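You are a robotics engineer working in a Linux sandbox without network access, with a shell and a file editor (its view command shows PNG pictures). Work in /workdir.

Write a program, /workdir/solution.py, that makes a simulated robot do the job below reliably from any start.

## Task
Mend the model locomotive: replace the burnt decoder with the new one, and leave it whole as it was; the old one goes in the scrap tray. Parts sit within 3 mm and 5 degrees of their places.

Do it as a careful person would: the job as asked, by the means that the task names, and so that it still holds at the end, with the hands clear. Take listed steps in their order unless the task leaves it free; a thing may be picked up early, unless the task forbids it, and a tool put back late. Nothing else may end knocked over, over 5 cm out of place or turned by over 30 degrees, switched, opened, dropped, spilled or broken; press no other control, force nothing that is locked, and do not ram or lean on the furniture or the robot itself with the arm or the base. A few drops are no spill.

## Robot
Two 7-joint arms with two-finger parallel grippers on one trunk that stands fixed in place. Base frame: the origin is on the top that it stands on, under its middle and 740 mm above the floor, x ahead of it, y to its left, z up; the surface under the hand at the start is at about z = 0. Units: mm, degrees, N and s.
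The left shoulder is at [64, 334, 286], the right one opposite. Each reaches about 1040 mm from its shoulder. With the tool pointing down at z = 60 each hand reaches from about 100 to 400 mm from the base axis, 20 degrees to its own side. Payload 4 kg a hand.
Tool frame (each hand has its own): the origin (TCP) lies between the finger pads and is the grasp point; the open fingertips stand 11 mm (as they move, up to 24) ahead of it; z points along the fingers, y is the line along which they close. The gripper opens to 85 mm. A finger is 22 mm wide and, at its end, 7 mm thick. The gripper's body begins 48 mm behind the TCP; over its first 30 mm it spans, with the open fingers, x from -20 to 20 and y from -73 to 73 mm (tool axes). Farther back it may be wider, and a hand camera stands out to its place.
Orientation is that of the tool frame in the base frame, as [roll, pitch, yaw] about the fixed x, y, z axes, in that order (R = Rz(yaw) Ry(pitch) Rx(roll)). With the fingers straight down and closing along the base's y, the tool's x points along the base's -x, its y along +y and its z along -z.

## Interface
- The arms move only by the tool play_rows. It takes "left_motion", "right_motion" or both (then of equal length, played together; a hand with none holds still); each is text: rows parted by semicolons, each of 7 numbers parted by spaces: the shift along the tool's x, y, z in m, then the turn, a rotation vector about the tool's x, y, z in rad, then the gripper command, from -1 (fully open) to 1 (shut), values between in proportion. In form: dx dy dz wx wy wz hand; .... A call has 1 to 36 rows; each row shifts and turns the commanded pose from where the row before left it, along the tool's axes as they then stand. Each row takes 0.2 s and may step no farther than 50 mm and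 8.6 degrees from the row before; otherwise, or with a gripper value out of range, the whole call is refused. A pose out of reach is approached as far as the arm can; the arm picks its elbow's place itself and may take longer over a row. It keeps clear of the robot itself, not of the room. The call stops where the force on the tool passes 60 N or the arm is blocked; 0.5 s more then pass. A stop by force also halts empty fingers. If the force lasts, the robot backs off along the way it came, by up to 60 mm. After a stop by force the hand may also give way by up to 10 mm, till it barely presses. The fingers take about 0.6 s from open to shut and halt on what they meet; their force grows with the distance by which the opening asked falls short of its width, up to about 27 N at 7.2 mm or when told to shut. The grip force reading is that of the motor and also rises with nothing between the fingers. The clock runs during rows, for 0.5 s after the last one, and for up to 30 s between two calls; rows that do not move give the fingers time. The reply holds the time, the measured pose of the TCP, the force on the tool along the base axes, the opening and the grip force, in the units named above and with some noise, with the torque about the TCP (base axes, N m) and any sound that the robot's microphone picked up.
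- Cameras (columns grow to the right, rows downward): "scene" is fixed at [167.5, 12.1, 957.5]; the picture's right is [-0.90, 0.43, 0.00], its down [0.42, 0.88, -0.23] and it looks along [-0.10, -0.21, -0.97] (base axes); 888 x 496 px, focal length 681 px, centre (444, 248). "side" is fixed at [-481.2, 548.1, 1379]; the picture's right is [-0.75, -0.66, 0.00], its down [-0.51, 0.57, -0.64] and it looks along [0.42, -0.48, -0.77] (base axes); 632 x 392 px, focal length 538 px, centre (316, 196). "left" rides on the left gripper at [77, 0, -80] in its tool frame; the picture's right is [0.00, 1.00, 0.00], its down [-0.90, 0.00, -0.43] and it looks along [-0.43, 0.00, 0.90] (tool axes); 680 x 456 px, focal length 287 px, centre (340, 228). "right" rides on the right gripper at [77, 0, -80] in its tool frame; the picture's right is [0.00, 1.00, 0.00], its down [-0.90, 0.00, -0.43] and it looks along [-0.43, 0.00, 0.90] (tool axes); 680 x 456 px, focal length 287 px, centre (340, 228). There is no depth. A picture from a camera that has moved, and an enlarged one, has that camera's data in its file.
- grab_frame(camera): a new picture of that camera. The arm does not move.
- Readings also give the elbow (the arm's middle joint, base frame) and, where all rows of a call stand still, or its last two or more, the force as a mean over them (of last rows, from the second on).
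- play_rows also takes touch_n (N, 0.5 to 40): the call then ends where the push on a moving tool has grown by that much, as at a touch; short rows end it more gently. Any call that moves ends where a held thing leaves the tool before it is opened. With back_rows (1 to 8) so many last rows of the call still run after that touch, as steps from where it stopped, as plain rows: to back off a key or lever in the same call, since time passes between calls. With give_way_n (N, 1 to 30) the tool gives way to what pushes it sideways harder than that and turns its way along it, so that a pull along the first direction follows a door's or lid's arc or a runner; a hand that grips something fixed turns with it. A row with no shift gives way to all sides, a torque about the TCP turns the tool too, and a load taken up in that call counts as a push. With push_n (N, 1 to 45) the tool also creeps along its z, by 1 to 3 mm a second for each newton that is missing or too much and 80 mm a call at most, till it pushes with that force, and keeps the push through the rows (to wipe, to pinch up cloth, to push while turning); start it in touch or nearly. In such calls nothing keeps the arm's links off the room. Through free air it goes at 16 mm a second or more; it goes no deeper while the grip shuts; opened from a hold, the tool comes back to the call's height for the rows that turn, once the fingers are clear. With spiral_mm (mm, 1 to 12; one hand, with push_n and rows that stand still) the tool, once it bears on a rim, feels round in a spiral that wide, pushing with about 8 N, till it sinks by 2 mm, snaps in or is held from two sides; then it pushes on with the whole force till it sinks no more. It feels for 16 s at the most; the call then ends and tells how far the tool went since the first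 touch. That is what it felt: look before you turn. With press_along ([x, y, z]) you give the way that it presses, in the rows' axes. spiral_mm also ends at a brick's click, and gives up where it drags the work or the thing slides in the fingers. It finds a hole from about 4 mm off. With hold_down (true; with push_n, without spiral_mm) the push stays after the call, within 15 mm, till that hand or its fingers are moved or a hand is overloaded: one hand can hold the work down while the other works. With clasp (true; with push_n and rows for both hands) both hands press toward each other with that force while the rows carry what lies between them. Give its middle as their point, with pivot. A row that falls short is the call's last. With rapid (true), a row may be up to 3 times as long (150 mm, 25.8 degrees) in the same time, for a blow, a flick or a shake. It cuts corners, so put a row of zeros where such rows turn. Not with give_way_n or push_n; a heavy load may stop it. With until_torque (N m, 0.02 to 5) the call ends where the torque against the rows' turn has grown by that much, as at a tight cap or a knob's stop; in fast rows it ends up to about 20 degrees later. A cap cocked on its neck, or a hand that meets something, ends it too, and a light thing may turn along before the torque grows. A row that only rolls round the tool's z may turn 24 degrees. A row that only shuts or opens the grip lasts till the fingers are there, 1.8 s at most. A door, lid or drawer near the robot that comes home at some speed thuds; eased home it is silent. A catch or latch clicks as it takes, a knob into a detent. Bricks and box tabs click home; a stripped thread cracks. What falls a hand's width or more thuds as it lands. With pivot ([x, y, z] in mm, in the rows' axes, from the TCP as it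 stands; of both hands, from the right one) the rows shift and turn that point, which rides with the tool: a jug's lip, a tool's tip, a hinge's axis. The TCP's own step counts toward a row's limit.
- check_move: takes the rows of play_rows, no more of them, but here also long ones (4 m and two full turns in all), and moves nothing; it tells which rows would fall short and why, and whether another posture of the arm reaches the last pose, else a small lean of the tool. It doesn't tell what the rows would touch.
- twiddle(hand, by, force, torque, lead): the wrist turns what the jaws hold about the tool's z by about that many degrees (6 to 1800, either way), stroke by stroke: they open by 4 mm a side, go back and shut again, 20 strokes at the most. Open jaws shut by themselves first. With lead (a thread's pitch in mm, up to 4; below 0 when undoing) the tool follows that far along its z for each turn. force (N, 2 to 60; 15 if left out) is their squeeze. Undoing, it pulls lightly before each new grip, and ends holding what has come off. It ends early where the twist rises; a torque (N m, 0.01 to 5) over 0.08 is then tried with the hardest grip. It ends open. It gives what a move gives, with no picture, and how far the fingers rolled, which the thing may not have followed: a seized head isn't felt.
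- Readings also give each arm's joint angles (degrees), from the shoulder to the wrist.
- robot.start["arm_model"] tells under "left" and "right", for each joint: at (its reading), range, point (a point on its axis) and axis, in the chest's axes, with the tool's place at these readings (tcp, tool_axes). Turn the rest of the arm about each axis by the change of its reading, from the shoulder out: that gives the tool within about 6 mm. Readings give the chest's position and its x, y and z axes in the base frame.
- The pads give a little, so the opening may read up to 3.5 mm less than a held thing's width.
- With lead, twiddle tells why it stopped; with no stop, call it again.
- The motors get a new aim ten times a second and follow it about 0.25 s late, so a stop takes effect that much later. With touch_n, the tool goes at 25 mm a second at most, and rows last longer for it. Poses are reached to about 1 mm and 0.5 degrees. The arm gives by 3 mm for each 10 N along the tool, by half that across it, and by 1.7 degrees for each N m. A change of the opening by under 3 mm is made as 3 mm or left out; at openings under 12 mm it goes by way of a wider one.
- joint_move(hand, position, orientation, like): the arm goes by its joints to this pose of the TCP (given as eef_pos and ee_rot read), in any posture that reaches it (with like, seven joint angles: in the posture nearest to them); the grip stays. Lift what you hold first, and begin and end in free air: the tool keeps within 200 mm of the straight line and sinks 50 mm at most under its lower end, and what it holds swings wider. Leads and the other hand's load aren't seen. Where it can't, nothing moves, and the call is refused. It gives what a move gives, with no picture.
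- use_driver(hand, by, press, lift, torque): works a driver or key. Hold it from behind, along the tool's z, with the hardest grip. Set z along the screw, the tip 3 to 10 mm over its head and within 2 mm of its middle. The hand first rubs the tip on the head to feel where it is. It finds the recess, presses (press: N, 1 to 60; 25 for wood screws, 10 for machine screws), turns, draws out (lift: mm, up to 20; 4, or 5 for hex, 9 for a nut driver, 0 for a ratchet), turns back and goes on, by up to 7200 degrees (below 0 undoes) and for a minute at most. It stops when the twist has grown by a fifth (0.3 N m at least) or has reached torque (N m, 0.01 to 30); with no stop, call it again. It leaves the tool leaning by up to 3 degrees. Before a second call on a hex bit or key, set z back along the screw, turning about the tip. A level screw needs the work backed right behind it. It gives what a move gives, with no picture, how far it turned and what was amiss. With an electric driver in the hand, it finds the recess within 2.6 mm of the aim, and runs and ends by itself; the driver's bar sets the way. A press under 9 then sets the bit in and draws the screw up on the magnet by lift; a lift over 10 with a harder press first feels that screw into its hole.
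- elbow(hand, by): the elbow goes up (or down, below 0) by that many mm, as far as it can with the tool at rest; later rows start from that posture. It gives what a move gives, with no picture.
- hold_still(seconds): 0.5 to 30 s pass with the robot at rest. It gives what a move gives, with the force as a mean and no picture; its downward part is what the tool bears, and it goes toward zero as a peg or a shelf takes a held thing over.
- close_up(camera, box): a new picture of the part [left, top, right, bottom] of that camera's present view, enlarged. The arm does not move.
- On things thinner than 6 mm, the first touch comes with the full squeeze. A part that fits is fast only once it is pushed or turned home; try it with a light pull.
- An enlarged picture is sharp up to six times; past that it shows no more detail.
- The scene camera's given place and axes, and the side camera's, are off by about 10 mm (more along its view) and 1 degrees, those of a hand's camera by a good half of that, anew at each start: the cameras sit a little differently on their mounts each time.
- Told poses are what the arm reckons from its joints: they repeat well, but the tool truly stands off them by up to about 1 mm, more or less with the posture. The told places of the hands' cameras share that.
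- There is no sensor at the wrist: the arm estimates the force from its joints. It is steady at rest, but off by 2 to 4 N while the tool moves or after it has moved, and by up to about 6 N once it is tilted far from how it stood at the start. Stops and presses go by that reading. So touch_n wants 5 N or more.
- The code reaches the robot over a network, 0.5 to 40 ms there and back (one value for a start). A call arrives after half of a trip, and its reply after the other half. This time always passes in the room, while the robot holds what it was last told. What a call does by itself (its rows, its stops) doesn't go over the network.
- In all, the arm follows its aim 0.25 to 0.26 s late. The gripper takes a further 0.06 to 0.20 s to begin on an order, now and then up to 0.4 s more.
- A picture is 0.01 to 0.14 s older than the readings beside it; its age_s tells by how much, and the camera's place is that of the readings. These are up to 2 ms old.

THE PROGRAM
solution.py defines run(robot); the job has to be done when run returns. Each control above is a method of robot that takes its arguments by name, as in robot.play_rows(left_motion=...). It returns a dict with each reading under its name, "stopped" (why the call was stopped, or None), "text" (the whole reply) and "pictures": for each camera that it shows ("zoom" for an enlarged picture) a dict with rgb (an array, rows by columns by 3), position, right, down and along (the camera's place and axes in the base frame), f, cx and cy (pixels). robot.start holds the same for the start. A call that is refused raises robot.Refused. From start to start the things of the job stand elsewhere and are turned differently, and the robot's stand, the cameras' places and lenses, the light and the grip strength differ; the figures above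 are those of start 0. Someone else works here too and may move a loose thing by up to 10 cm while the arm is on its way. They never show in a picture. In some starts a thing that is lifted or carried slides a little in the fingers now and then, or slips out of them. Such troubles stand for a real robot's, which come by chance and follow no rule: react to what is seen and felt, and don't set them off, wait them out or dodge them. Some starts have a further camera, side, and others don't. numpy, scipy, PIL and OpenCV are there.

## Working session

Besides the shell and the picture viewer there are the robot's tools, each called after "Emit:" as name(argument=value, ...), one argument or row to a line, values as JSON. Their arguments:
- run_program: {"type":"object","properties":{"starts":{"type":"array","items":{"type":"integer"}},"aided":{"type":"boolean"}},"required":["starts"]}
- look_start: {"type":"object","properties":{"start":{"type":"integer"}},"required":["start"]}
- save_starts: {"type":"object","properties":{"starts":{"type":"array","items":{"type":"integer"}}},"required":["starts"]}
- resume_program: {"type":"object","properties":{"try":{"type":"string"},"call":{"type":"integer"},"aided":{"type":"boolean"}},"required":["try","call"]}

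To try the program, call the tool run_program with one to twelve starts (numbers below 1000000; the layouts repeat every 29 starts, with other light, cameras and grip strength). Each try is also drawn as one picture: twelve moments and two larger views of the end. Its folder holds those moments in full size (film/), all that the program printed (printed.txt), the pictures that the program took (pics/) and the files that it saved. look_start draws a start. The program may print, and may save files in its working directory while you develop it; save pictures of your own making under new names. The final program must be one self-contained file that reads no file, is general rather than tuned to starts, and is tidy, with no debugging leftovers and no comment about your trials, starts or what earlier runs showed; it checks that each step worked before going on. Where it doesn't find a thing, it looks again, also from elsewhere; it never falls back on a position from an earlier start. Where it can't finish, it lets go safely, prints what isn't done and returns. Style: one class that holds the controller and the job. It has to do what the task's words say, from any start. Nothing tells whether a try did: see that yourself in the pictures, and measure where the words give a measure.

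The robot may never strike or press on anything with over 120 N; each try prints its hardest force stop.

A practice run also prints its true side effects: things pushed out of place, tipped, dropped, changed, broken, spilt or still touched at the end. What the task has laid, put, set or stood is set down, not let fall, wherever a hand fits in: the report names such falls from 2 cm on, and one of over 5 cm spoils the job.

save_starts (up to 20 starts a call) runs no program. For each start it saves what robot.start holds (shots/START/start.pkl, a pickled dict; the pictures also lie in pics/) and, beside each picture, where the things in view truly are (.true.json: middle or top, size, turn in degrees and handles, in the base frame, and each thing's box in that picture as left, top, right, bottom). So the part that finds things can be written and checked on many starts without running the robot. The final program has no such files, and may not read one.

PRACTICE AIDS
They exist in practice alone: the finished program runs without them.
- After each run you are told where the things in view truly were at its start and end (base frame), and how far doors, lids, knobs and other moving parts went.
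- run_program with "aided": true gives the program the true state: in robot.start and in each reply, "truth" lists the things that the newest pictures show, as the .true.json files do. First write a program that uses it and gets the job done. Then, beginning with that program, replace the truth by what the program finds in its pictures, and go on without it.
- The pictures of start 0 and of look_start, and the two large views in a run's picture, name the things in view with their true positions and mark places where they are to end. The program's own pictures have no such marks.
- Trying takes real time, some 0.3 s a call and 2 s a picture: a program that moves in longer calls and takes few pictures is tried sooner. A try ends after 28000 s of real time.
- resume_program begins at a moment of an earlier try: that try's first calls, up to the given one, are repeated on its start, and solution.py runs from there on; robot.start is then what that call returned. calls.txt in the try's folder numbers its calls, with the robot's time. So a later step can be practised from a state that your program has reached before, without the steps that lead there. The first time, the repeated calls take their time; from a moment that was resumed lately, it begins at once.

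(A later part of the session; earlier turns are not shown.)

View /workdir/v/sc0.png

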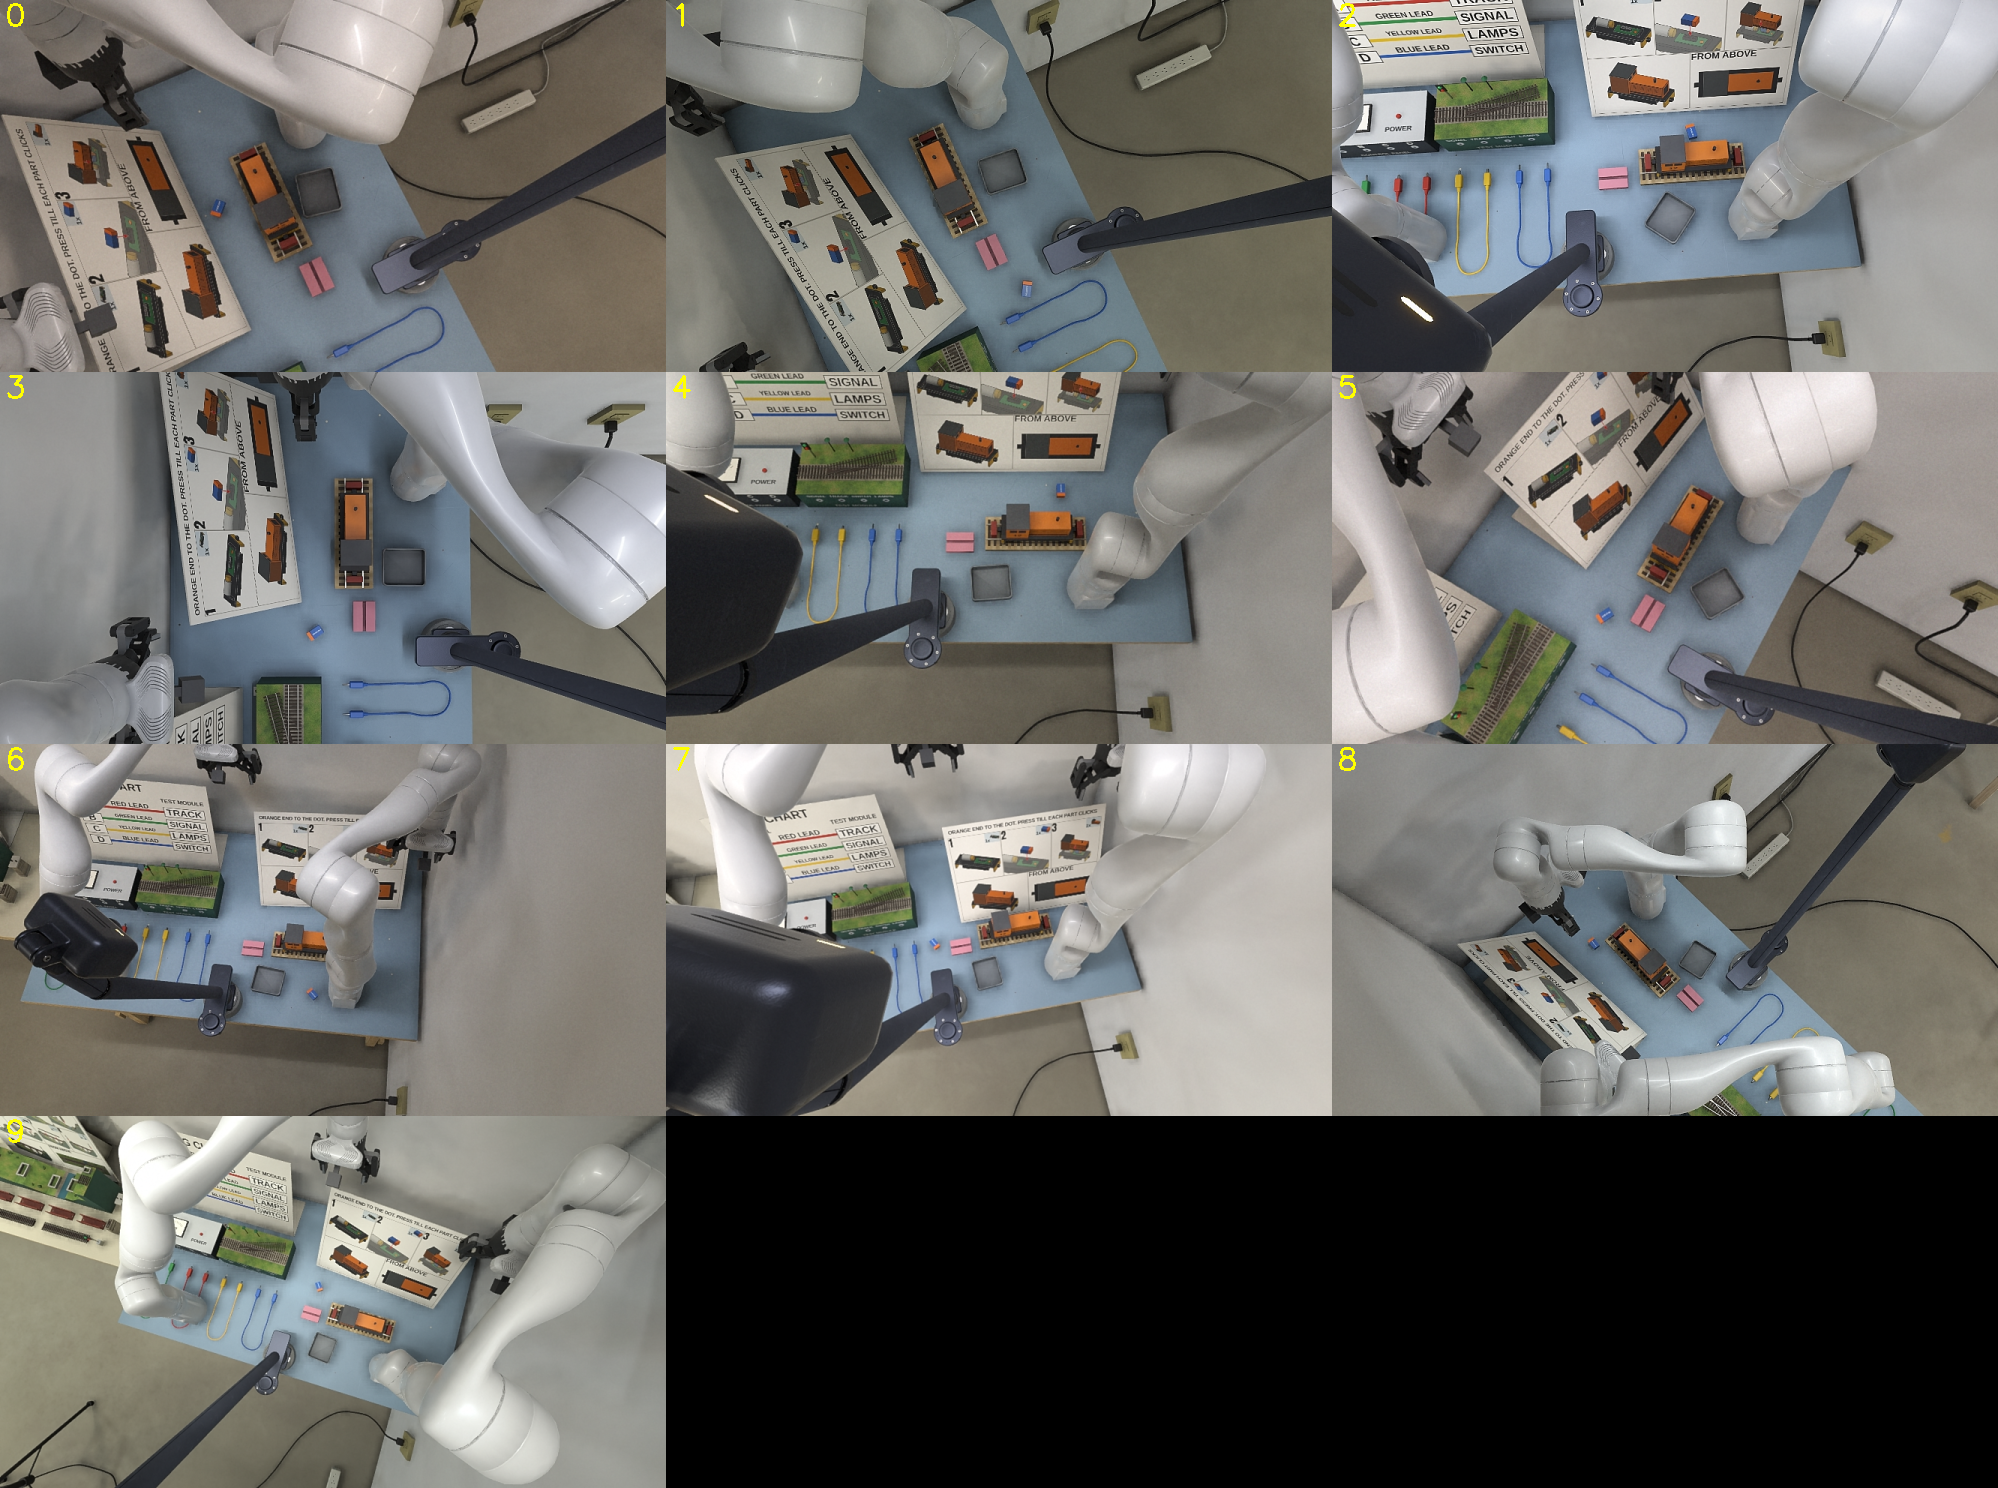

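View /workdir/v/sc1.png

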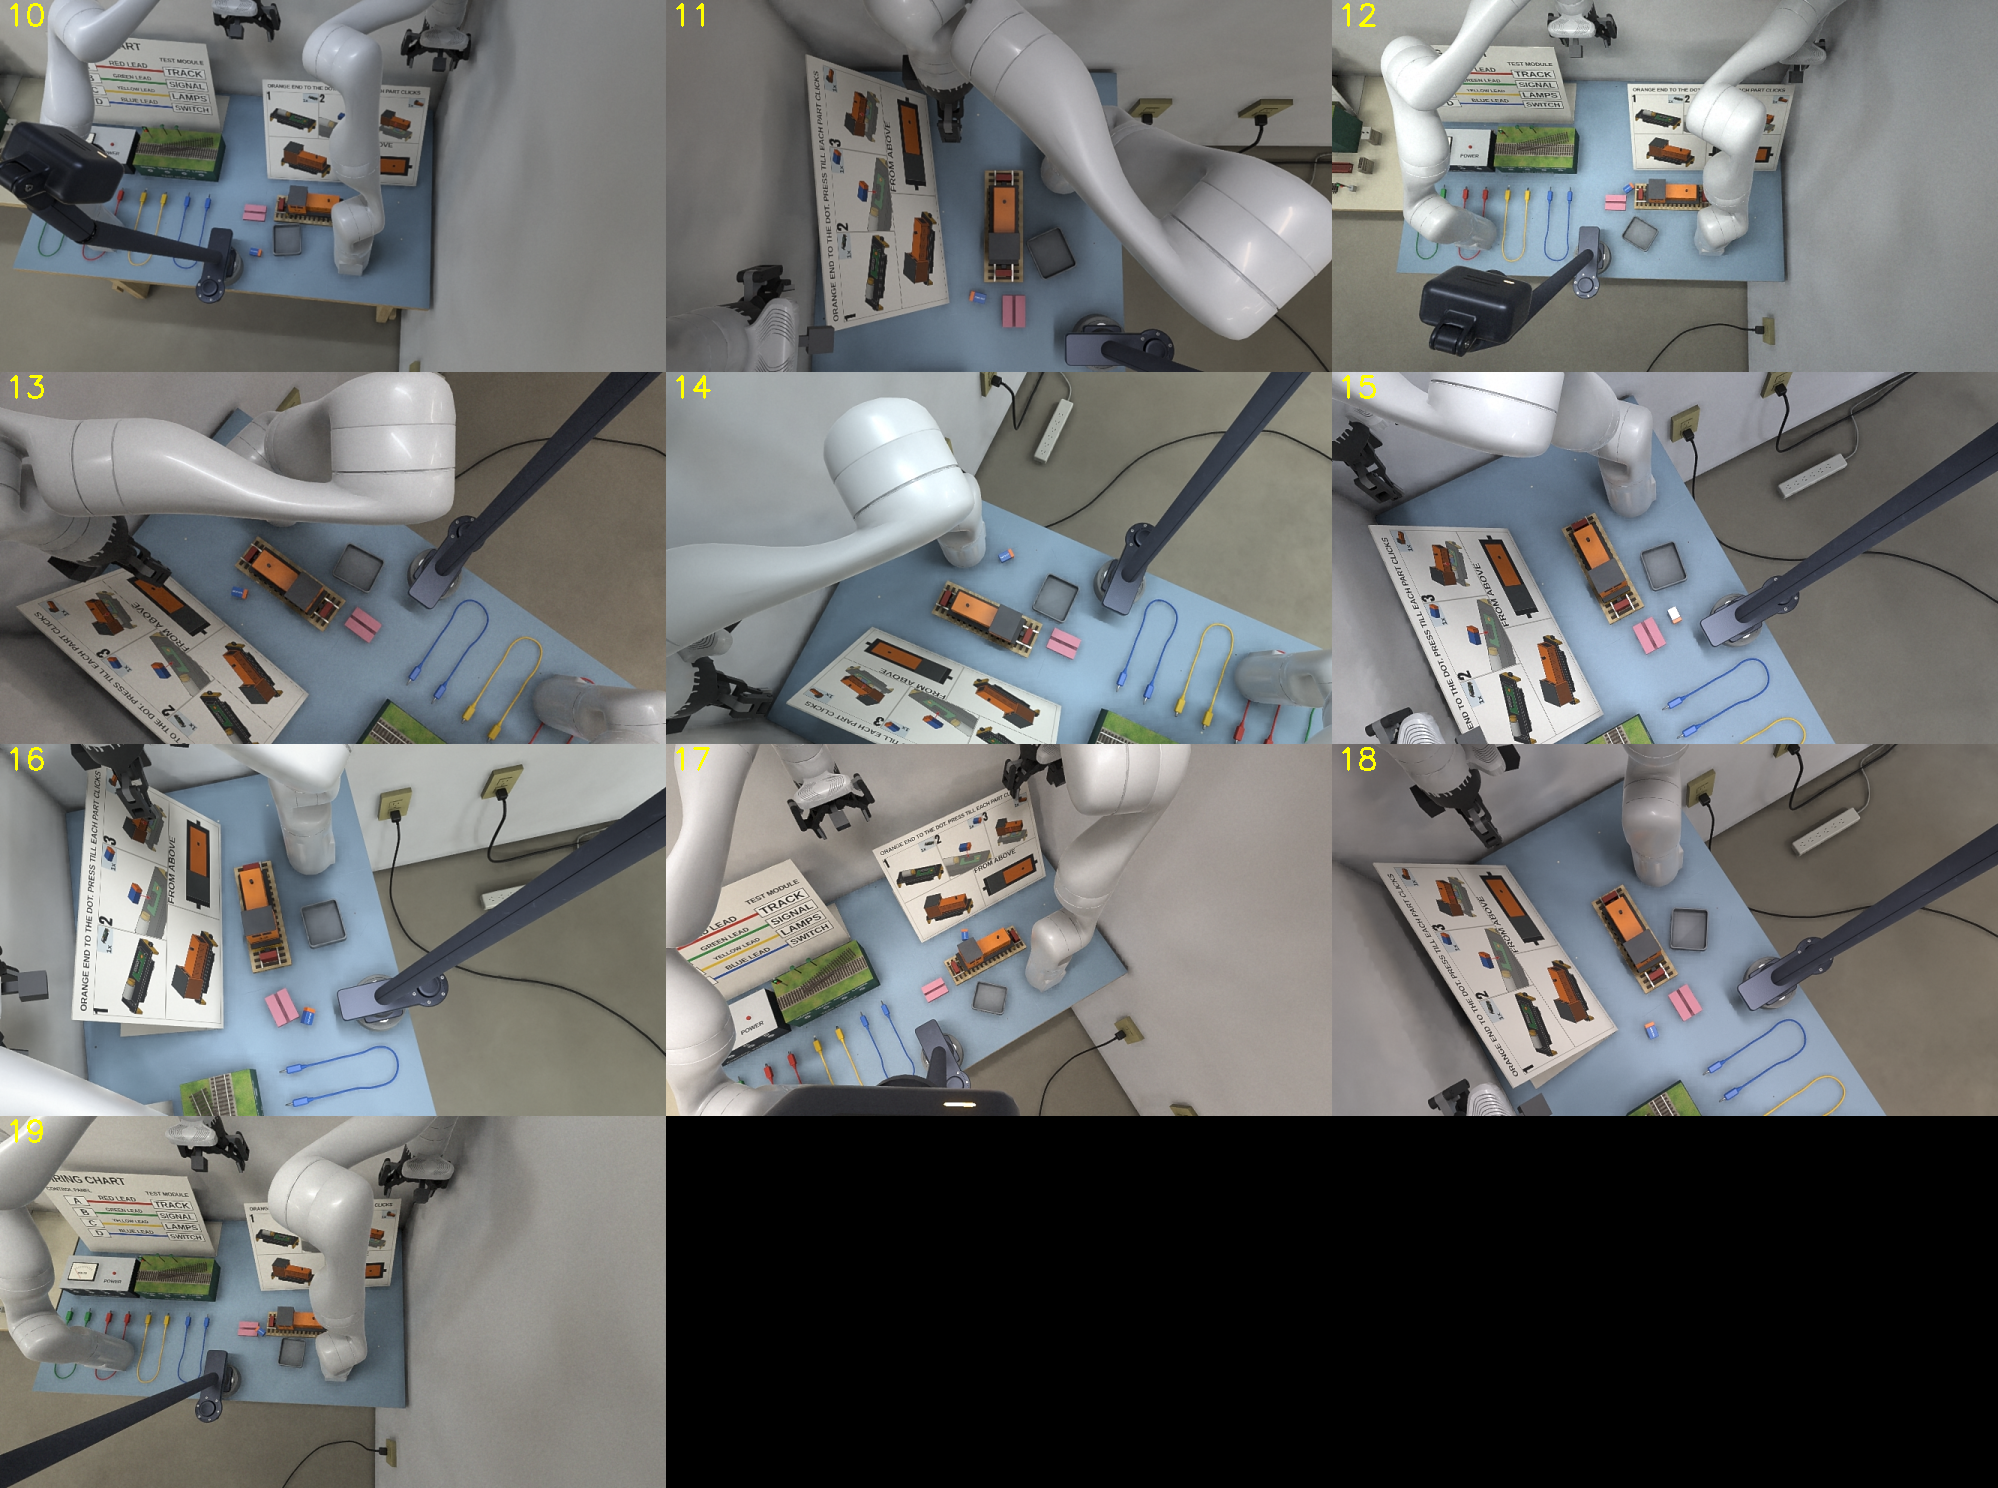

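```bash
cd /workdir; cat > base.py <<'E'
import numpy as np, cv2, pickle
from scipy.spatial.transform import Rotation as Rot

def down(yaw, lean=0.0):
    """tool axes: fingers down, camera side toward heading yaw"""
    return (Rot.from_euler('z', yaw, degrees=True) * Rot.from_euler('y', lean, degrees=True) * Rot.from_euler('x', 180, degrees=True)).as_matrix()

class Dev:
    def __init__(s, robot):
        s.r = robot; s.last = robot.start; s.grip = {'left': -1., 'right': -1.}; s.n = 0
    def pose(s, h='right'):
        return np.array(s.last[h+'_eef_pos'], float), Rot.from_euler('xyz', s.last[h+'_ee_rot'], degrees=True).as_matrix()
    def rows(s, p0, R0, p, R, g, step=40., astep=7.):
        rv = Rot.from_matrix(R0.T @ R).as_rotvec()
        n = int(max(1, np.ceil(np.linalg.norm(p-p0)/step), np.ceil(np.degrees(np.linalg.norm(rv))/astep)))
        out = []
        for i in range(n):
            Ri = R0 @ Rot.from_rotvec(rv*i/n).as_matrix()
            out.append([*(Ri.T @ (p-p0)/n/1000), *(rv/n), g])
        return out
    def play(s, rows, h='right', **k):
        t = '; '.join(' '.join('%.6f' % v for v in r) for r in rows)
        s.last = s.r.play_rows(**{h+'_motion': t}, **k)
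        L = s.last
        print('  ', h, L[h+'_eef_pos'], L[h+'_ee_rot'], 'F', L[h+'_wrist_force'], 'T', L[h+'_torque'], 'w', L[h+'_gripper_width'], L[h+'_gripper_force'], 't', L['time_s'], L['stopped'], list(L.get('pictures', {})))
        return s.last
    def go(s, p, R=None, h='right', g=None, step=40., astep=7., still=0, **k):
        p0, R0 = s.pose(h)
        if g is not None: s.grip[h] = g
        rows = s.rows(p0, R0, np.array(p, float), R0 if R is None else R, s.grip[h], step, astep) + [[0]*6+[s.grip[h]]]*still
        while rows:
            s.play(rows[:36], h, **k); rows = rows[36:]
        return s.last
    def hand(s, w, h='right', n=1):
        s.grip[h] = float(np.clip(1 - 2*w/85., -1, 1))
        return s.play([[0]*6+[s.grip[h]]]*n, h)
    def save(s, name, o):
        pickle.dump(o, open(name+'.pkl', 'wb'))
    def pic(s, name, cam='right', box=None):
        o = s.r.grab_frame(camera=cam) if box is None else s.r.close_up(camera=cam, box=[int(v) for v in box])
        p = o['pictures'][cam if box is None else 'zoom']
        cv2.imwrite(name+'.png', p['rgb'][:, :, ::-1]); s.save(name, o)
        return p
E
cat > s1.py <<'E'
def run(robot):
    d = Dev(robot)
    print([x for x in dir(robot) if not x.startswith('_')])
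    d.pic('leaf', 'scene', [0,150,340,496])
    d.pic('loco_s', 'scene', [270,180,470,400])
    o = d.go([250,-220,300], down(180))
    print(o['text'], o.keys())
    d.pic('a')
    p=d.pic('a_z', 'right', [170,0,510,228])
    print({k:(v if k!='rgb' else v.shape) for k,v in p.items()})
    d.go([200,-220,200], down(180))
    d.pic('b')
    d.pic('b_z', 'right', [170,0,510,228])
    d.go([230,-220,220], down(180,-40))
    d.pic('c')
    d.pic('c_z', 'right', [170,60,510,288])
    d.go([180,-220,220], down(180))
    d.go([180,-220,200], down(90))
    d.pic('d')
    d.go([180,-220,200], down(180))
    d.go([180,-220,200], down(270))
    d.pic('e')
    print(d.last['text'])
E
cat base.py s1.py > solution.py
```

```text
(no output)
```

Emit:
run_program(
  starts=[0],
  aided=true,
)

```text
start 0: the program ran to its end; ended at 11 s after 17 calls; force stops 0; side effects: none; picture: runs/003_start0/film.png
truly, at the start (base frame, mm): new decoder middle [272.0, -247.0, 10.0], turned 47.0 degrees; locomotive shell middle [180.0, -220.0, 79.0], turned -90.0 degrees; scrap top [91.0, -194.0, 4.0], turned 78.0 degrees; locomotive leaflet middle [407.0, -227.0, 133.0], turned -88.0 degrees; locomotive chassis middle [180.0, -220.0, 46.0], turned -90.0 degrees; scrap tray middle [91.0, -194.0, 11.0], turned 78.0 degrees; antistatic pad middle [160.0, -55.0, 6.0], turned -90.0 degrees; wiring chart middle [469.0, 295.0, 145.0], turned -90.0 degrees; blue plug middle [179.0, 80.0, 7.0], turned -90.0 degrees
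truly, at the end (base frame, mm): new decoder middle [272.0, -247.0, 10.0], turned 47.0 degrees; locomotive shell middle [180.0, -220.0, 79.0], turned -90.0 degrees; scrap top [91.0, -194.0, 4.0], turned 78.0 degrees; locomotive chassis middle [180.0, -220.0, 46.0], turned -90.0 degrees; scrap tray middle [91.0, -194.0, 11.0], turned 78.0 degrees; locomotive leaflet middle [407.0, -227.0, 133.0], turned -88.0 degrees; antistatic pad middle [160.0, -55.0, 6.0], turned -90.0 degrees; blue plug middle [179.0, 80.0, 7.0], turned -90.0 degrees; blue lead middle [65.0, 109.0, 3.0]; blue plug middle [179.0, 138.0, 7.0], turned -90.0 degrees; wiring chart middle [469.0, 295.0, 145.0], turned -90.0 degrees
68.2]
right joints allow a turn about the tool's z of: [60.0, -360.0]
chest position: [0.0, 0.1, 285.9]
chest axes: [[1.0, 0.0, 0.0], [0.0, 1.0, 0.0], [0.0, 0.0, 1.0]] dict_keys(['stopped', 'text', 'time_s', 'left_eef_pos', 'left_ee_rot', 'left_wrist_force', 'left_torque', 'left_gripper_width', 'left_gripper_force', 'left_joint angles', 'left_elbow', 'right_eef_pos', 'right_ee_rot', 'right_wrist_force', 'right_torque', 'right_gripper_width', 'right_gripper_force', 'right_joint angles', 'right_elbow', "right joints allow a turn about the tool's z of", 'chest position', 'chest axes', 'truth', 'pictures'])
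{'position': array([ 173.3, -219.3,  379.7]), 'right': array([ 0.0022,  1.    , -0.0039]), 'down': array([ 9.026e-01, -3.000e-04,  4.304e-01]), 'along': array([ 0.4304, -0.0046, -0.9026]), 'f': 573.3, 'cx': 340.0, 'cy': 456.0, 'age_s': 0.021, 'rgb': (456, 680, 3)}
   right [201.1, -219.8, 199.6] [179.9, 0.0, 179.9] F [-0.7, 0.2, -0.5] T [0.0, -0.23, 0.12] w 85.1 0.1 t 2.7 None []
   right [230.1, -220.0, 220.1] [179.6, -40.2, -179.3] F [-0.1, -0.3, -0.5] T [0.05, -0.1, -0.22] w 85.1 0.0 t 4.5 None []
   right [179.5, -219.3, 219.7] [-179.9, 0.4, 179.8] F [0.9, 0.4, -1.2] T [-0.03, -0.02, -0.01] w 85.1 0.0 t 6.9 None []
   right [179.7, -219.5, 214.9] [-179.9, 0.0, 158.1] F [-0.4, 0.8, -1.2] T [-0.15, -0.2, 0.06] w 85.1 0.0 t 8.2 None []
   right [179.7, -220.6, 200.7] [-179.9, -0.1, -179.9] F [0.9, 0.0, -0.6] T [-0.08, 0.11, 0.1] w 85.1 0.1 t 9.6 None []
   right [180.0, -220.4, 200.4] [-179.9, 0.1, -152.2] F [0.6, 0.5, -1.1] T [-0.07, 0.0, -0.05] w 85.1 0.1 t 11.1 None []
time_s: 11.1
left_eef_pos: [452.6, -79.8, 320.4]
left_ee_rot: [-180.0, 0.0, -180.0]
left_wrist_force: [-0.2, 0.0, 0.0]
left_torque: [0.02, -0.01, 0.0]
left_gripper_width: 85.1
left_gripper_force: 0.0
left_joint angles: [41.6, 37.6, -10.4, 51.2, 6.3, 91.7, 130.3]
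left_elbow: [255.1, 164.2, 619.9]
right_eef_pos: [180.0, -220.4, 200.4]
right_ee_rot: [-179.9, 0.1, -152.2]
right_wrist_force: [0.6, 0.5, -1.1]
right_torque: [-0.07, 0.0, -0.05]
right_gripper_width: 85.1
right_gripper_force: 0.1
right_joint angles: [-51.1, -35.6, -51.4, 137.7, -29.1, 69.0, -135.3]
right_elbow: [-103.3, -141.0, 624.8]
right hand out of reach, approached as far as the arm can: row 5 (row 5: the arm would meet the robot's body; short by 0.0 mm and 7.0 degrees)
right joints allow a turn about the tool's z of: [20.0, 0.0]
chest position: [0.0, 0.1, 285.9]
chest axes: [[1.0, 0.0, 0.0], [0.0, 1.0, 0.0], [0.0, 0.0, 1.0]]
```

```bash
cd /workdir; ls runs/003_start0 runs/003_start0/*/; cat runs/003_start0/printed.txt | head -40; cat runs/003_start0/calls.txt | cut -c1-200
```

```text
runs/003_start0:
a.pkl
a.png
a_z.pkl
a_z.png
b.pkl
b.png
b_z.pkl
b_z.png
c.pkl
c.png
c_z.pkl
c_z.png
calls.txt
d.pkl
d.png
e.pkl
e.png
film
film.png
leaf.pkl
leaf.png
loco_s.pkl
loco_s.png
pics
printed.txt
solution.py

runs/003_start0/film/:
00_0s.png
01_0s.png
02_0s.png
03_7s.png
04_7s.png
05_7s.png
06_7s.png
07_7s.png
08_7s.png
09_11s.png
10_11s.png
11_11s.png

runs/003_start0/pics/:
000_left.json
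000_left.png
000_right.json
000_right.png
000_scene.json
000_scene.png
000_side.json
000_side.png
001_zoom.json
001_zoom.png
002_zoom.json
002_zoom.png
004_right.json
004_right.png
005_zoom.json
005_zoom.png
007_right.json
007_right.png
008_zoom.json
008_zoom.png
010_right.json
010_right.png
011_zoom.json
011_zoom.png
015_right.json
015_right.png
018_right.json
018_right.png
['Refused', 'start']
   right [249.2, -219.7, 300.1] [-179.7, 0.0, 179.9] F [0.4, -0.9, -1.1] T [0.07, -0.08, 0.03] w 85.1 0.0 t 1.5 None []
time_s: 1.5
left_eef_pos: [452.6, -79.8, 320.1]
left_ee_rot: [-180.0, -0.1, -180.0]
left_wrist_force: [-0.1, 0.0, -0.1]
left_torque: [0.02, -0.01, 0.01]
left_gripper_width: 85.1
left_gripper_force: 0.0
left_joint angles: [41.6, 37.6, -10.4, 51.2, 6.3, 91.7, 130.3]
left_elbow: [255.1, 164.2, 619.9]
right_eef_pos: [249.2, -219.7, 300.1]
right_ee_rot: [-179.7, 0.0, 179.9]
right_wrist_force: [0.4, -0.9, -1.1]
right_torque: [0.07, -0.08, 0.03]
right_gripper_width: 85.1
right_gripper_force: 0.0
right_joint angles: [-81.6, -47.3, -47.1, 116.5, -32.8, 98.1, -140.0]
right_elbow: [7.1, -22.0, 568.2]
right joints allow a turn about the tool's z of: [60.0, -360.0]
chest position: [0.0, 0.1, 285.9]
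chest axes: [[1.0, 0.0, 0.0], [0.0, 1.0, 0.0], [0.0, 0.0, 1.0]] dict_keys(['stopped', 'text', 'time_s', 'left_eef_pos', 'left_ee_rot', 'left_wrist_force', 'left_torque', 'left_gripper_width', 'left_gripper_force', 'left_joint angles', 'left_elbow', 'right_eef_pos', 'right_ee_rot', 'right_wrist_force', 'right_torque', 'right_gripper_width', 'right_gripper_force', 'right_joint angles', 'right_elbow', "right joints allow a turn about the tool's z of", 'chest position', 'chest axes', 'truth', 'pictures'])
{'position': array([ 173.3, -219.3,  379.7]), 'right': array([ 0.0022,  1.    , -0.0039]), 'down': array([ 9.026e-01, -3.000e-04,  4.304e-01]), 'along': array([ 0.4304, -0.0046, -0.9026]), 'f': 573.3, 'cx': 340.0, 'cy': 456.0, 'age_s': 0.021, 'rgb': (456, 680, 3)}
   right [201.1, -219.8, 199.6] [179.9, 0.0, 179.9] F [-0.7, 0.2, -0.5] T [0.0, -0.23, 0.12] w 85.1 0.1 t 2.7 None []
   right [230.1, -220.0, 220.1] [179.6, -40.2, -179.3] F [-0.1, -0.3, -0.5] T [0.05, -0.1, -0.22] w 85.1 0.0 t 4.5 None []
   right [179.5, -219.3, 219.7] [-179.9, 0.4, 179.8] F [0.9, 0.4, -1.2] T [-0.03, -0.02, -0.01] w 85.1 0.0 t 6.9 None []
   right [179.7, -219.5, 214.9] [-179.9, 0.0, 158.1] F [-0.4, 0.8, -1.2] T [-0.15, -0.2, 0.06] w 85.1 0.0 t 8.2 None []
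   right [179.7, -220.6, 200.7] [-179.9, -0.1, -179.9] F [0.9, 0.0, -0.6] T [-0.08, 0.11, 0.1] w 85.1 0.1 t 9.6 None []
   right [180.0, -220.4, 200.4] [-179.9, 0.1, -152.2] F [0.6, 0.5, -1.1] T [-0.07, 0.0, -0.05] w 85.1 0.1 t 11.1 None []
time_s: 11.1
left_eef_pos: [452.6, -79.8, 320.4]
left_ee_rot: [-180.0, 0.0, -180.0]
left_wrist_force: [-0.2, 0.0, 0.0]
left_torque: [0.02, -0.01, 0.0]
left_gripper_width: 85.1
left_gripper_force: 0.0
left_joint angles: [41.6, 37.6, -10.4, 51.2, 6.3, 91.7, 130.3]
left_elbow: [255.1, 164.2, 619.9]
right_eef_pos: [180.0, -220.4, 200.4]
right_ee_rot: [-179.9, 0.1, -152.2]
1 0.1 s close_up
2 0.1 s close_up
3 1.5 s play_rows
4 1.5 s grab_frame
5 1.5 s close_up
6 2.7 s play_rows
7 2.7 s grab_frame
8 2.7 s close_up
9 4.5 s play_rows
10 4.5 s grab_frame
11 4.5 s close_up
12 6.9 s play_rows
13 8.2 s play_rows
14 8.3 s grab_frame
15 9.6 s play_rows
16 11.1 s play_rows
17 11.2 s grab_frame
```

View /workdir/runs/003_start0/film.png

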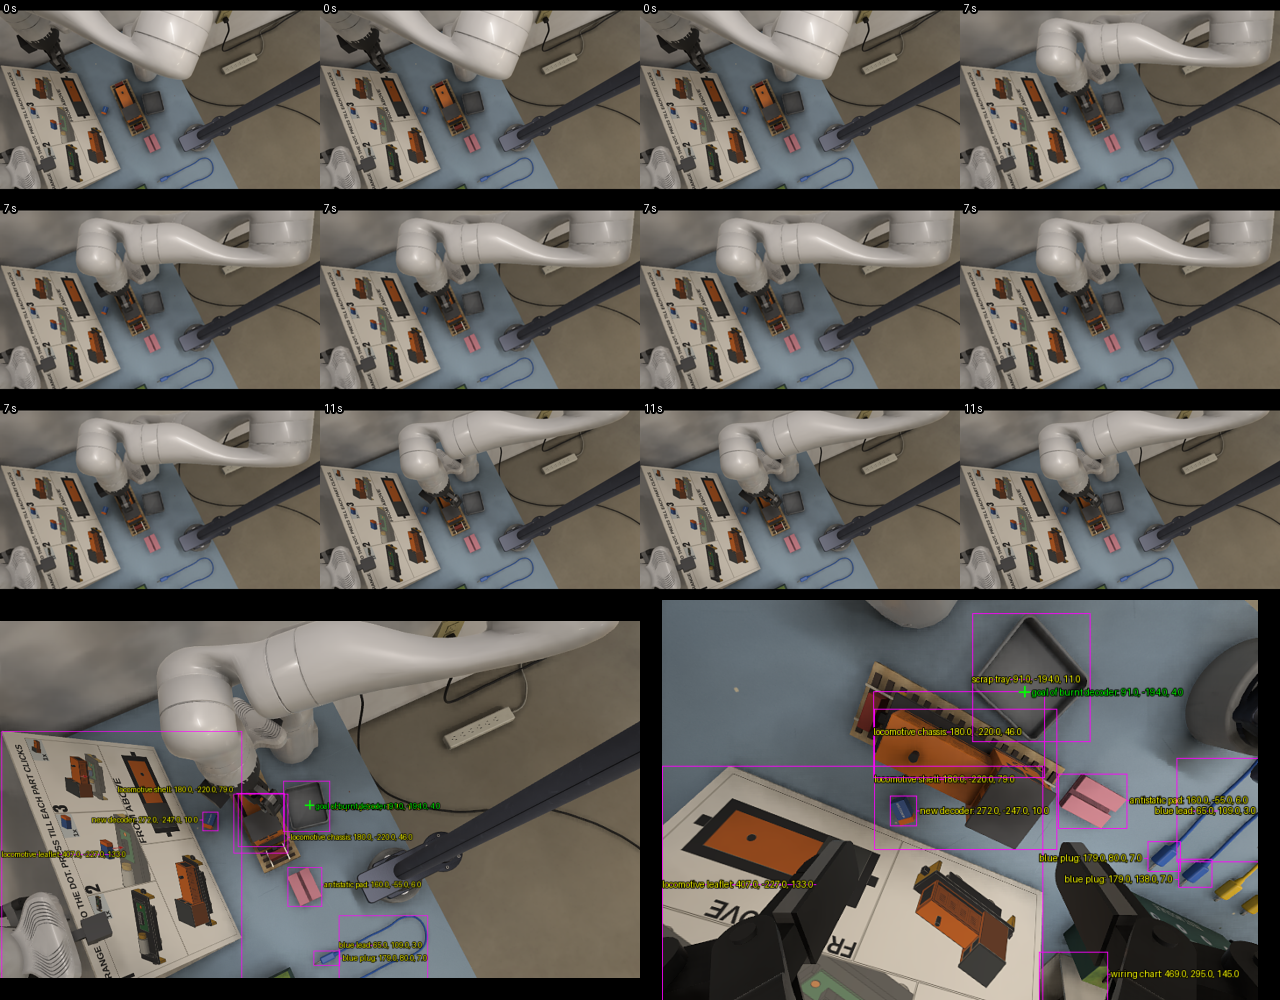

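```bash
cd /workdir; python3 -c "
import cv2,numpy as np
R='runs/003_start0/'
a=[cv2.imread(R+n+'.png') for n in ['a_z','b','b_z','c','c_z','e']]
print([x.shape for x in a])
cv2.imwrite('v/t.png',np.vstack([np.hstack(a[:3]),np.hstack(a[3:])]))
"
```

```text
[(456, 680, 3), (456, 680, 3), (456, 680, 3), (456, 680, 3), (456, 680, 3), (456, 680, 3)]
```

View /workdir/v/t.png

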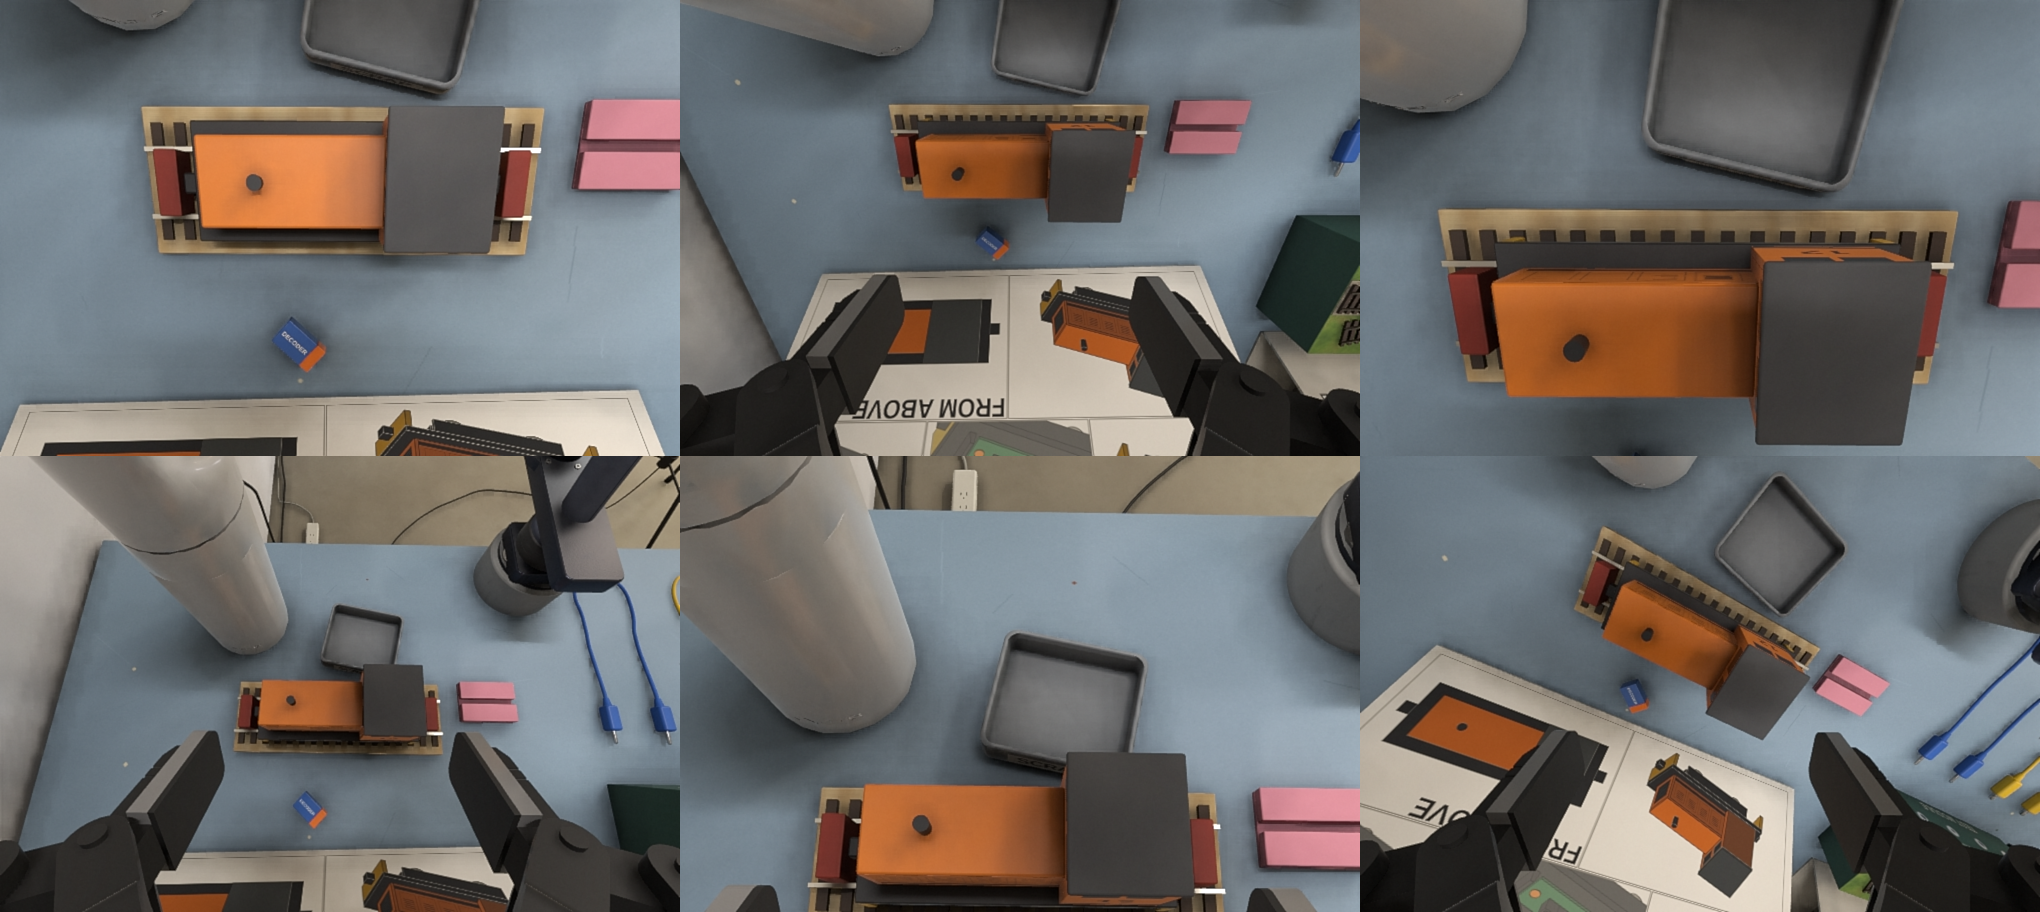

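View /workdir/runs/003_start0/leaf.png

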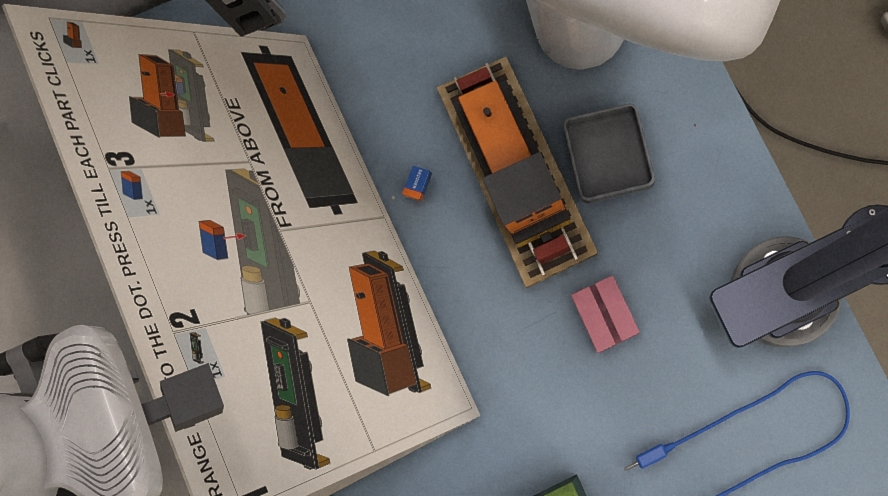

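```bash
cd /workdir; cat > s2.py <<'E'
def proj(p, X):
    d = np.array(X, float) - p['position']
    z = d @ p['along']
    return np.array([p['cx'] + p['f']*(d @ p['right'])/z, p['cy'] + p['f']*(d @ p['down'])/z])
def zoom(d, name, cam, X, k):
    p = d.pic(name, cam)
    u = proj(p, X); H, W = p['rgb'].shape[:2]
    w, h = W/k/2, H/k/2
    u = np.clip(u, [w, h], [W-w, H-h])
    return d.pic(name+'_z', cam, [u[0]-w, u[1]-h, u[0]+w, u[1]+h])
def run(robot):
    d = Dev(robot)
    zoom(d, 'l1', 'scene', [420,-170,160], 4)
    d.go([330,-450,380], down(180))
    o = d.go([250,-100,330], down(180), 'left')
    print(o['text'])
    o = d.go([180,-200,250], down(90), 'left')
    print(o['text'])
    zoom(d, 'a', 'left', [180,-220,60], 2)
    o = d.go([180,-150,150], down(90, 30), 'left')
    print(o['text'])
    zoom(d, 'b', 'left', [180,-220,60], 2)
    o = d.go([180,-200,250], down(90), 'left')
    o = d.go([130,-200,150], down(150, 30), 'left')
    print(o['text'])
    zoom(d, 'c', 'left', [180,-220,60], 2)
    zoom(d, 'd', 'right', [180,-220,60], 4)
    o = d.go([180,-200,250], down(180), 'left')
    o = d.go([180,-200,250], down(270), 'left')
    print(o['text'])
    zoom(d, 'e', 'left', [180,-220,60], 2)
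    zoom(d, 'f', 'side', [180,-220,60], 5)
E
cat base.py s2.py > solution.py
```

```text
(no output)
```

Emit:
run_program(
  starts=[4],
  aided=true,
)

```text
start 4: the program ran to its end; ended at 18 s after 22 calls; force stops 0; side effects: none; picture: runs/004_start4/film.png
truly, at the start (base frame, mm): new decoder middle [280.0, -278.0, 10.0], turned 179.0 degrees; locomotive shell middle [180.0, -220.0, 79.0], turned -90.0 degrees; scrap top [68.0, -123.0, 4.0], turned 95.0 degrees; locomotive leaflet middle [429.0, -170.0, 133.0], turned -90.0 degrees; locomotive chassis middle [180.0, -220.0, 46.0], turned -90.0 degrees
truly, at the end (base frame, mm): new decoder middle [280.0, -278.0, 10.0], turned 179.0 degrees; locomotive shell middle [180.0, -220.0, 79.0], turned -90.0 degrees; scrap top [68.0, -123.0, 4.0], turned 95.0 degrees; locomotive chassis middle [180.0, -220.0, 46.0], turned -90.0 degrees; scrap tray middle [68.0, -123.0, 11.0], turned 95.0 degrees; antistatic pad middle [160.0, -55.0, 6.0], turned -90.0 degrees; locomotive leaflet middle [429.0, -170.0, 133.0], turned -90.0 degrees; blue plug middle [179.0, 80.0, 7.0], turned -90.0 degrees; blue lead middle [65.0, 109.0, 3.0]; blue plug middle [179.0, 138.0, 7.0], turned -90.0 degrees
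 -45.8, 120.3, 60.6, 14.2, 141.7]
left_elbow: [236.9, 211.1, 649.1]
right_eef_pos: [330.2, -449.6, 379.5]
right_ee_rot: [179.9, 0.1, -179.9]
right_wrist_force: [0.0, 0.3, -0.1]
right_torque: [-0.06, 0.06, -0.05]
right_gripper_width: 85.2
right_gripper_force: 0.0
right_joint angles: [-13.9, -2.8, 9.7, 95.9, 0.4, 86.8, -156.3]
right_elbow: [40.0, -331.1, 706.1]
left joints allow a turn about the tool's z of: [50.0, -360.0]
chest position: [0.2, 0.1, 285.7]
chest axes: [[1.0, 0.0, 0.0], [0.0, 1.0, 0.0], [0.0, 0.0, 1.0]]
   left [180.3, -200.2, 249.1] [179.9, 0.1, 89.9] F [0.3, 0.1, -0.2] T [-0.02, 0.0, 0.0] w 85.2 0.1 t 10.0 None []
   left [129.3, -200.1, 150.8] [-179.9, 30.1, 150.0] F [0.8, 0.5, 0.5] T [0.03, 0.12, -0.04] w 85.2 0.2 t 12.7 None []
time_s: 12.7
left_eef_pos: [129.3, -200.1, 150.8]
left_ee_rot: [-179.9, 30.1, 150.0]
left_wrist_force: [0.8, 0.5, 0.5]
left_torque: [0.03, 0.12, -0.04]
left_gripper_width: 85.2
left_gripper_force: 0.2
left_joint angles: [79.7, 36.8, -27.9, 100.0, 60.2, 53.9, 67.9]
left_elbow: [110.1, 85.9, 624.9]
right_eef_pos: [330.2, -449.7, 379.5]
right_ee_rot: [179.9, 0.1, -179.9]
right_wrist_force: [0.0, 0.4, -0.1]
right_torque: [-0.07, 0.05, -0.05]
right_gripper_width: 85.2
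right_gripper_force: 0.0
right_joint angles: [-13.9, -2.8, 9.7, 95.9, 0.4, 86.8, -156.3]
right_elbow: [40.1, -330.9, 705.9]
left joints allow a turn about the tool's z of: [110.0, -100.0]
chest position: [0.2, 0.1, 285.7]
chest axes: [[1.0, 0.0, 0.0], [0.0, 1.0, 0.0], [0.0, 0.0, 1.0]]
   left [180.3, -200.2, 250.2] [179.8, -0.3, 179.9] F [0.1, 0.2, 0.1] T [-0.15, -0.14, 0.04] w 85.2 0.0 t 14.9 None []
   left [180.0, -200.1, 249.4] [-179.6, 0.2, -90.0] F [0.7, -0.9, 0.3] T [0.17, 0.04, 0.15] w 85.2 0.0 t 18.2 None []
time_s: 18.2
left_eef_pos: [180.0, -200.1, 249.4]
left_ee_rot: [-179.6, 0.2, -90.0]
left_wrist_force: [0.7, -0.9, 0.3]
left_torque: [0.17, 0.04, 0.15]
left_gripper_width: 85.2
left_gripper_force: 0.0
left_joint angles: [68.6, 35.8, -16.5, 68.5, 10.2, 77.3, 5.6]
left_elbow: [153.9, 103.9, 627.9]
right_eef_pos: [330.2, -449.6, 379.5]
right_ee_rot: [179.9, 0.1, -179.9]
right_wrist_force: [0.1, 0.2, -0.2]
right_torque: [-0.04, 0.07, -0.05]
right_gripper_width: 85.2
right_gripper_force: 0.0
right_joint angles: [-13.9, -2.8, 9.7, 95.9, 0.4, 86.8, -156.3]
right_elbow: [38.9, -331.0, 706.0]
left joints allow a turn about the tool's z of: [190.0, -210.0]
chest position: [0.2, 0.1, 285.7]
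chest axes: [[1.0, 0.0, 0.0], [0.0, 1.0, 0.0], [0.0, 0.0, 1.0]]
```

```bash
cd /workdir; cat > mos.py <<'E'
import cv2,numpy as np,sys
R=sys.argv[1]; cols=int(sys.argv[2]); names=sys.argv[3:]
a=[]
for n in names:
    im=cv2.imread(R+'/'+n+'.png')
    s=min(680/im.shape[1],456/im.shape[0]); im=cv2.resize(im,None,fx=s,fy=s,interpolation=cv2.INTER_AREA)
    o=np.zeros((456,680,3),np.uint8); o[:im.shape[0],:im.shape[1]]=im
    cv2.putText(o,n,(5,20),0,0.6,(0,255,255),2); a.append(o)
while len(a)%cols: a.append(a[0]*0)
cv2.imwrite('v/t.png',np.vstack([np.hstack(a[i:i+cols]) for i in range(0,len(a),cols)]))
E
python3 mos.py runs/004_start4 3 l1_z a_z b_z c_z d_z e_z; grep -E "^   (left|right)|left_joint|allow|reach" runs/004_start4/printed.txt
```

```text
   right [330.1, -449.4, 380.0] [-180.0, 0.3, -179.9] F [0.2, 0.4, -0.2] T [-0.06, 0.11, -0.08] w 85.2 0.1 t 1.1 None []
   left [249.0, -98.9, 329.6] [180.0, 0.2, 180.0] F [-0.1, -0.6, -0.5] T [0.05, -0.19, 0.1] w 85.2 0.0 t 2.8 None []
left_joint angles: [69.6, 21.7, 5.4, 75.2, -1.8, 83.1, 115.5]
left joints allow a turn about the tool's z of: [70.0, -340.0]
   left [180.7, -201.0, 251.7] [179.9, 0.0, 90.2] F [0.6, -1.0, -0.7] T [0.22, 0.19, 0.04] w 85.2 0.0 t 6.0 None []
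left_joint angles: [56.9, 40.4, -41.0, 67.5, 25.6, 80.8, 175.0]
left joints allow a turn about the tool's z of: [10.0, -360.0]
   left [179.4, -149.9, 149.4] [-179.5, 30.0, 90.3] F [-0.5, -1.2, 0.7] T [0.11, -0.17, 0.04] w 85.2 0.0 t 8.1 None []
left_joint angles: [35.9, 31.1, -45.8, 120.3, 60.6, 14.2, 141.7]
left joints allow a turn about the tool's z of: [50.0, -360.0]
   left [180.3, -200.2, 249.1] [179.9, 0.1, 89.9] F [0.3, 0.1, -0.2] T [-0.02, 0.0, 0.0] w 85.2 0.1 t 10.0 None []
   left [129.3, -200.1, 150.8] [-179.9, 30.1, 150.0] F [0.8, 0.5, 0.5] T [0.03, 0.12, -0.04] w 85.2 0.2 t 12.7 None []
left_joint angles: [79.7, 36.8, -27.9, 100.0, 60.2, 53.9, 67.9]
left joints allow a turn about the tool's z of: [110.0, -100.0]
   left [180.3, -200.2, 250.2] [179.8, -0.3, 179.9] F [0.1, 0.2, 0.1] T [-0.15, -0.14, 0.04] w 85.2 0.0 t 14.9 None []
   left [180.0, -200.1, 249.4] [-179.6, 0.2, -90.0] F [0.7, -0.9, 0.3] T [0.17, 0.04, 0.15] w 85.2 0.0 t 18.2 None []
left_joint angles: [68.6, 35.8, -16.5, 68.5, 10.2, 77.3, 5.6]
left joints allow a turn about the tool's z of: [190.0, -210.0]
```

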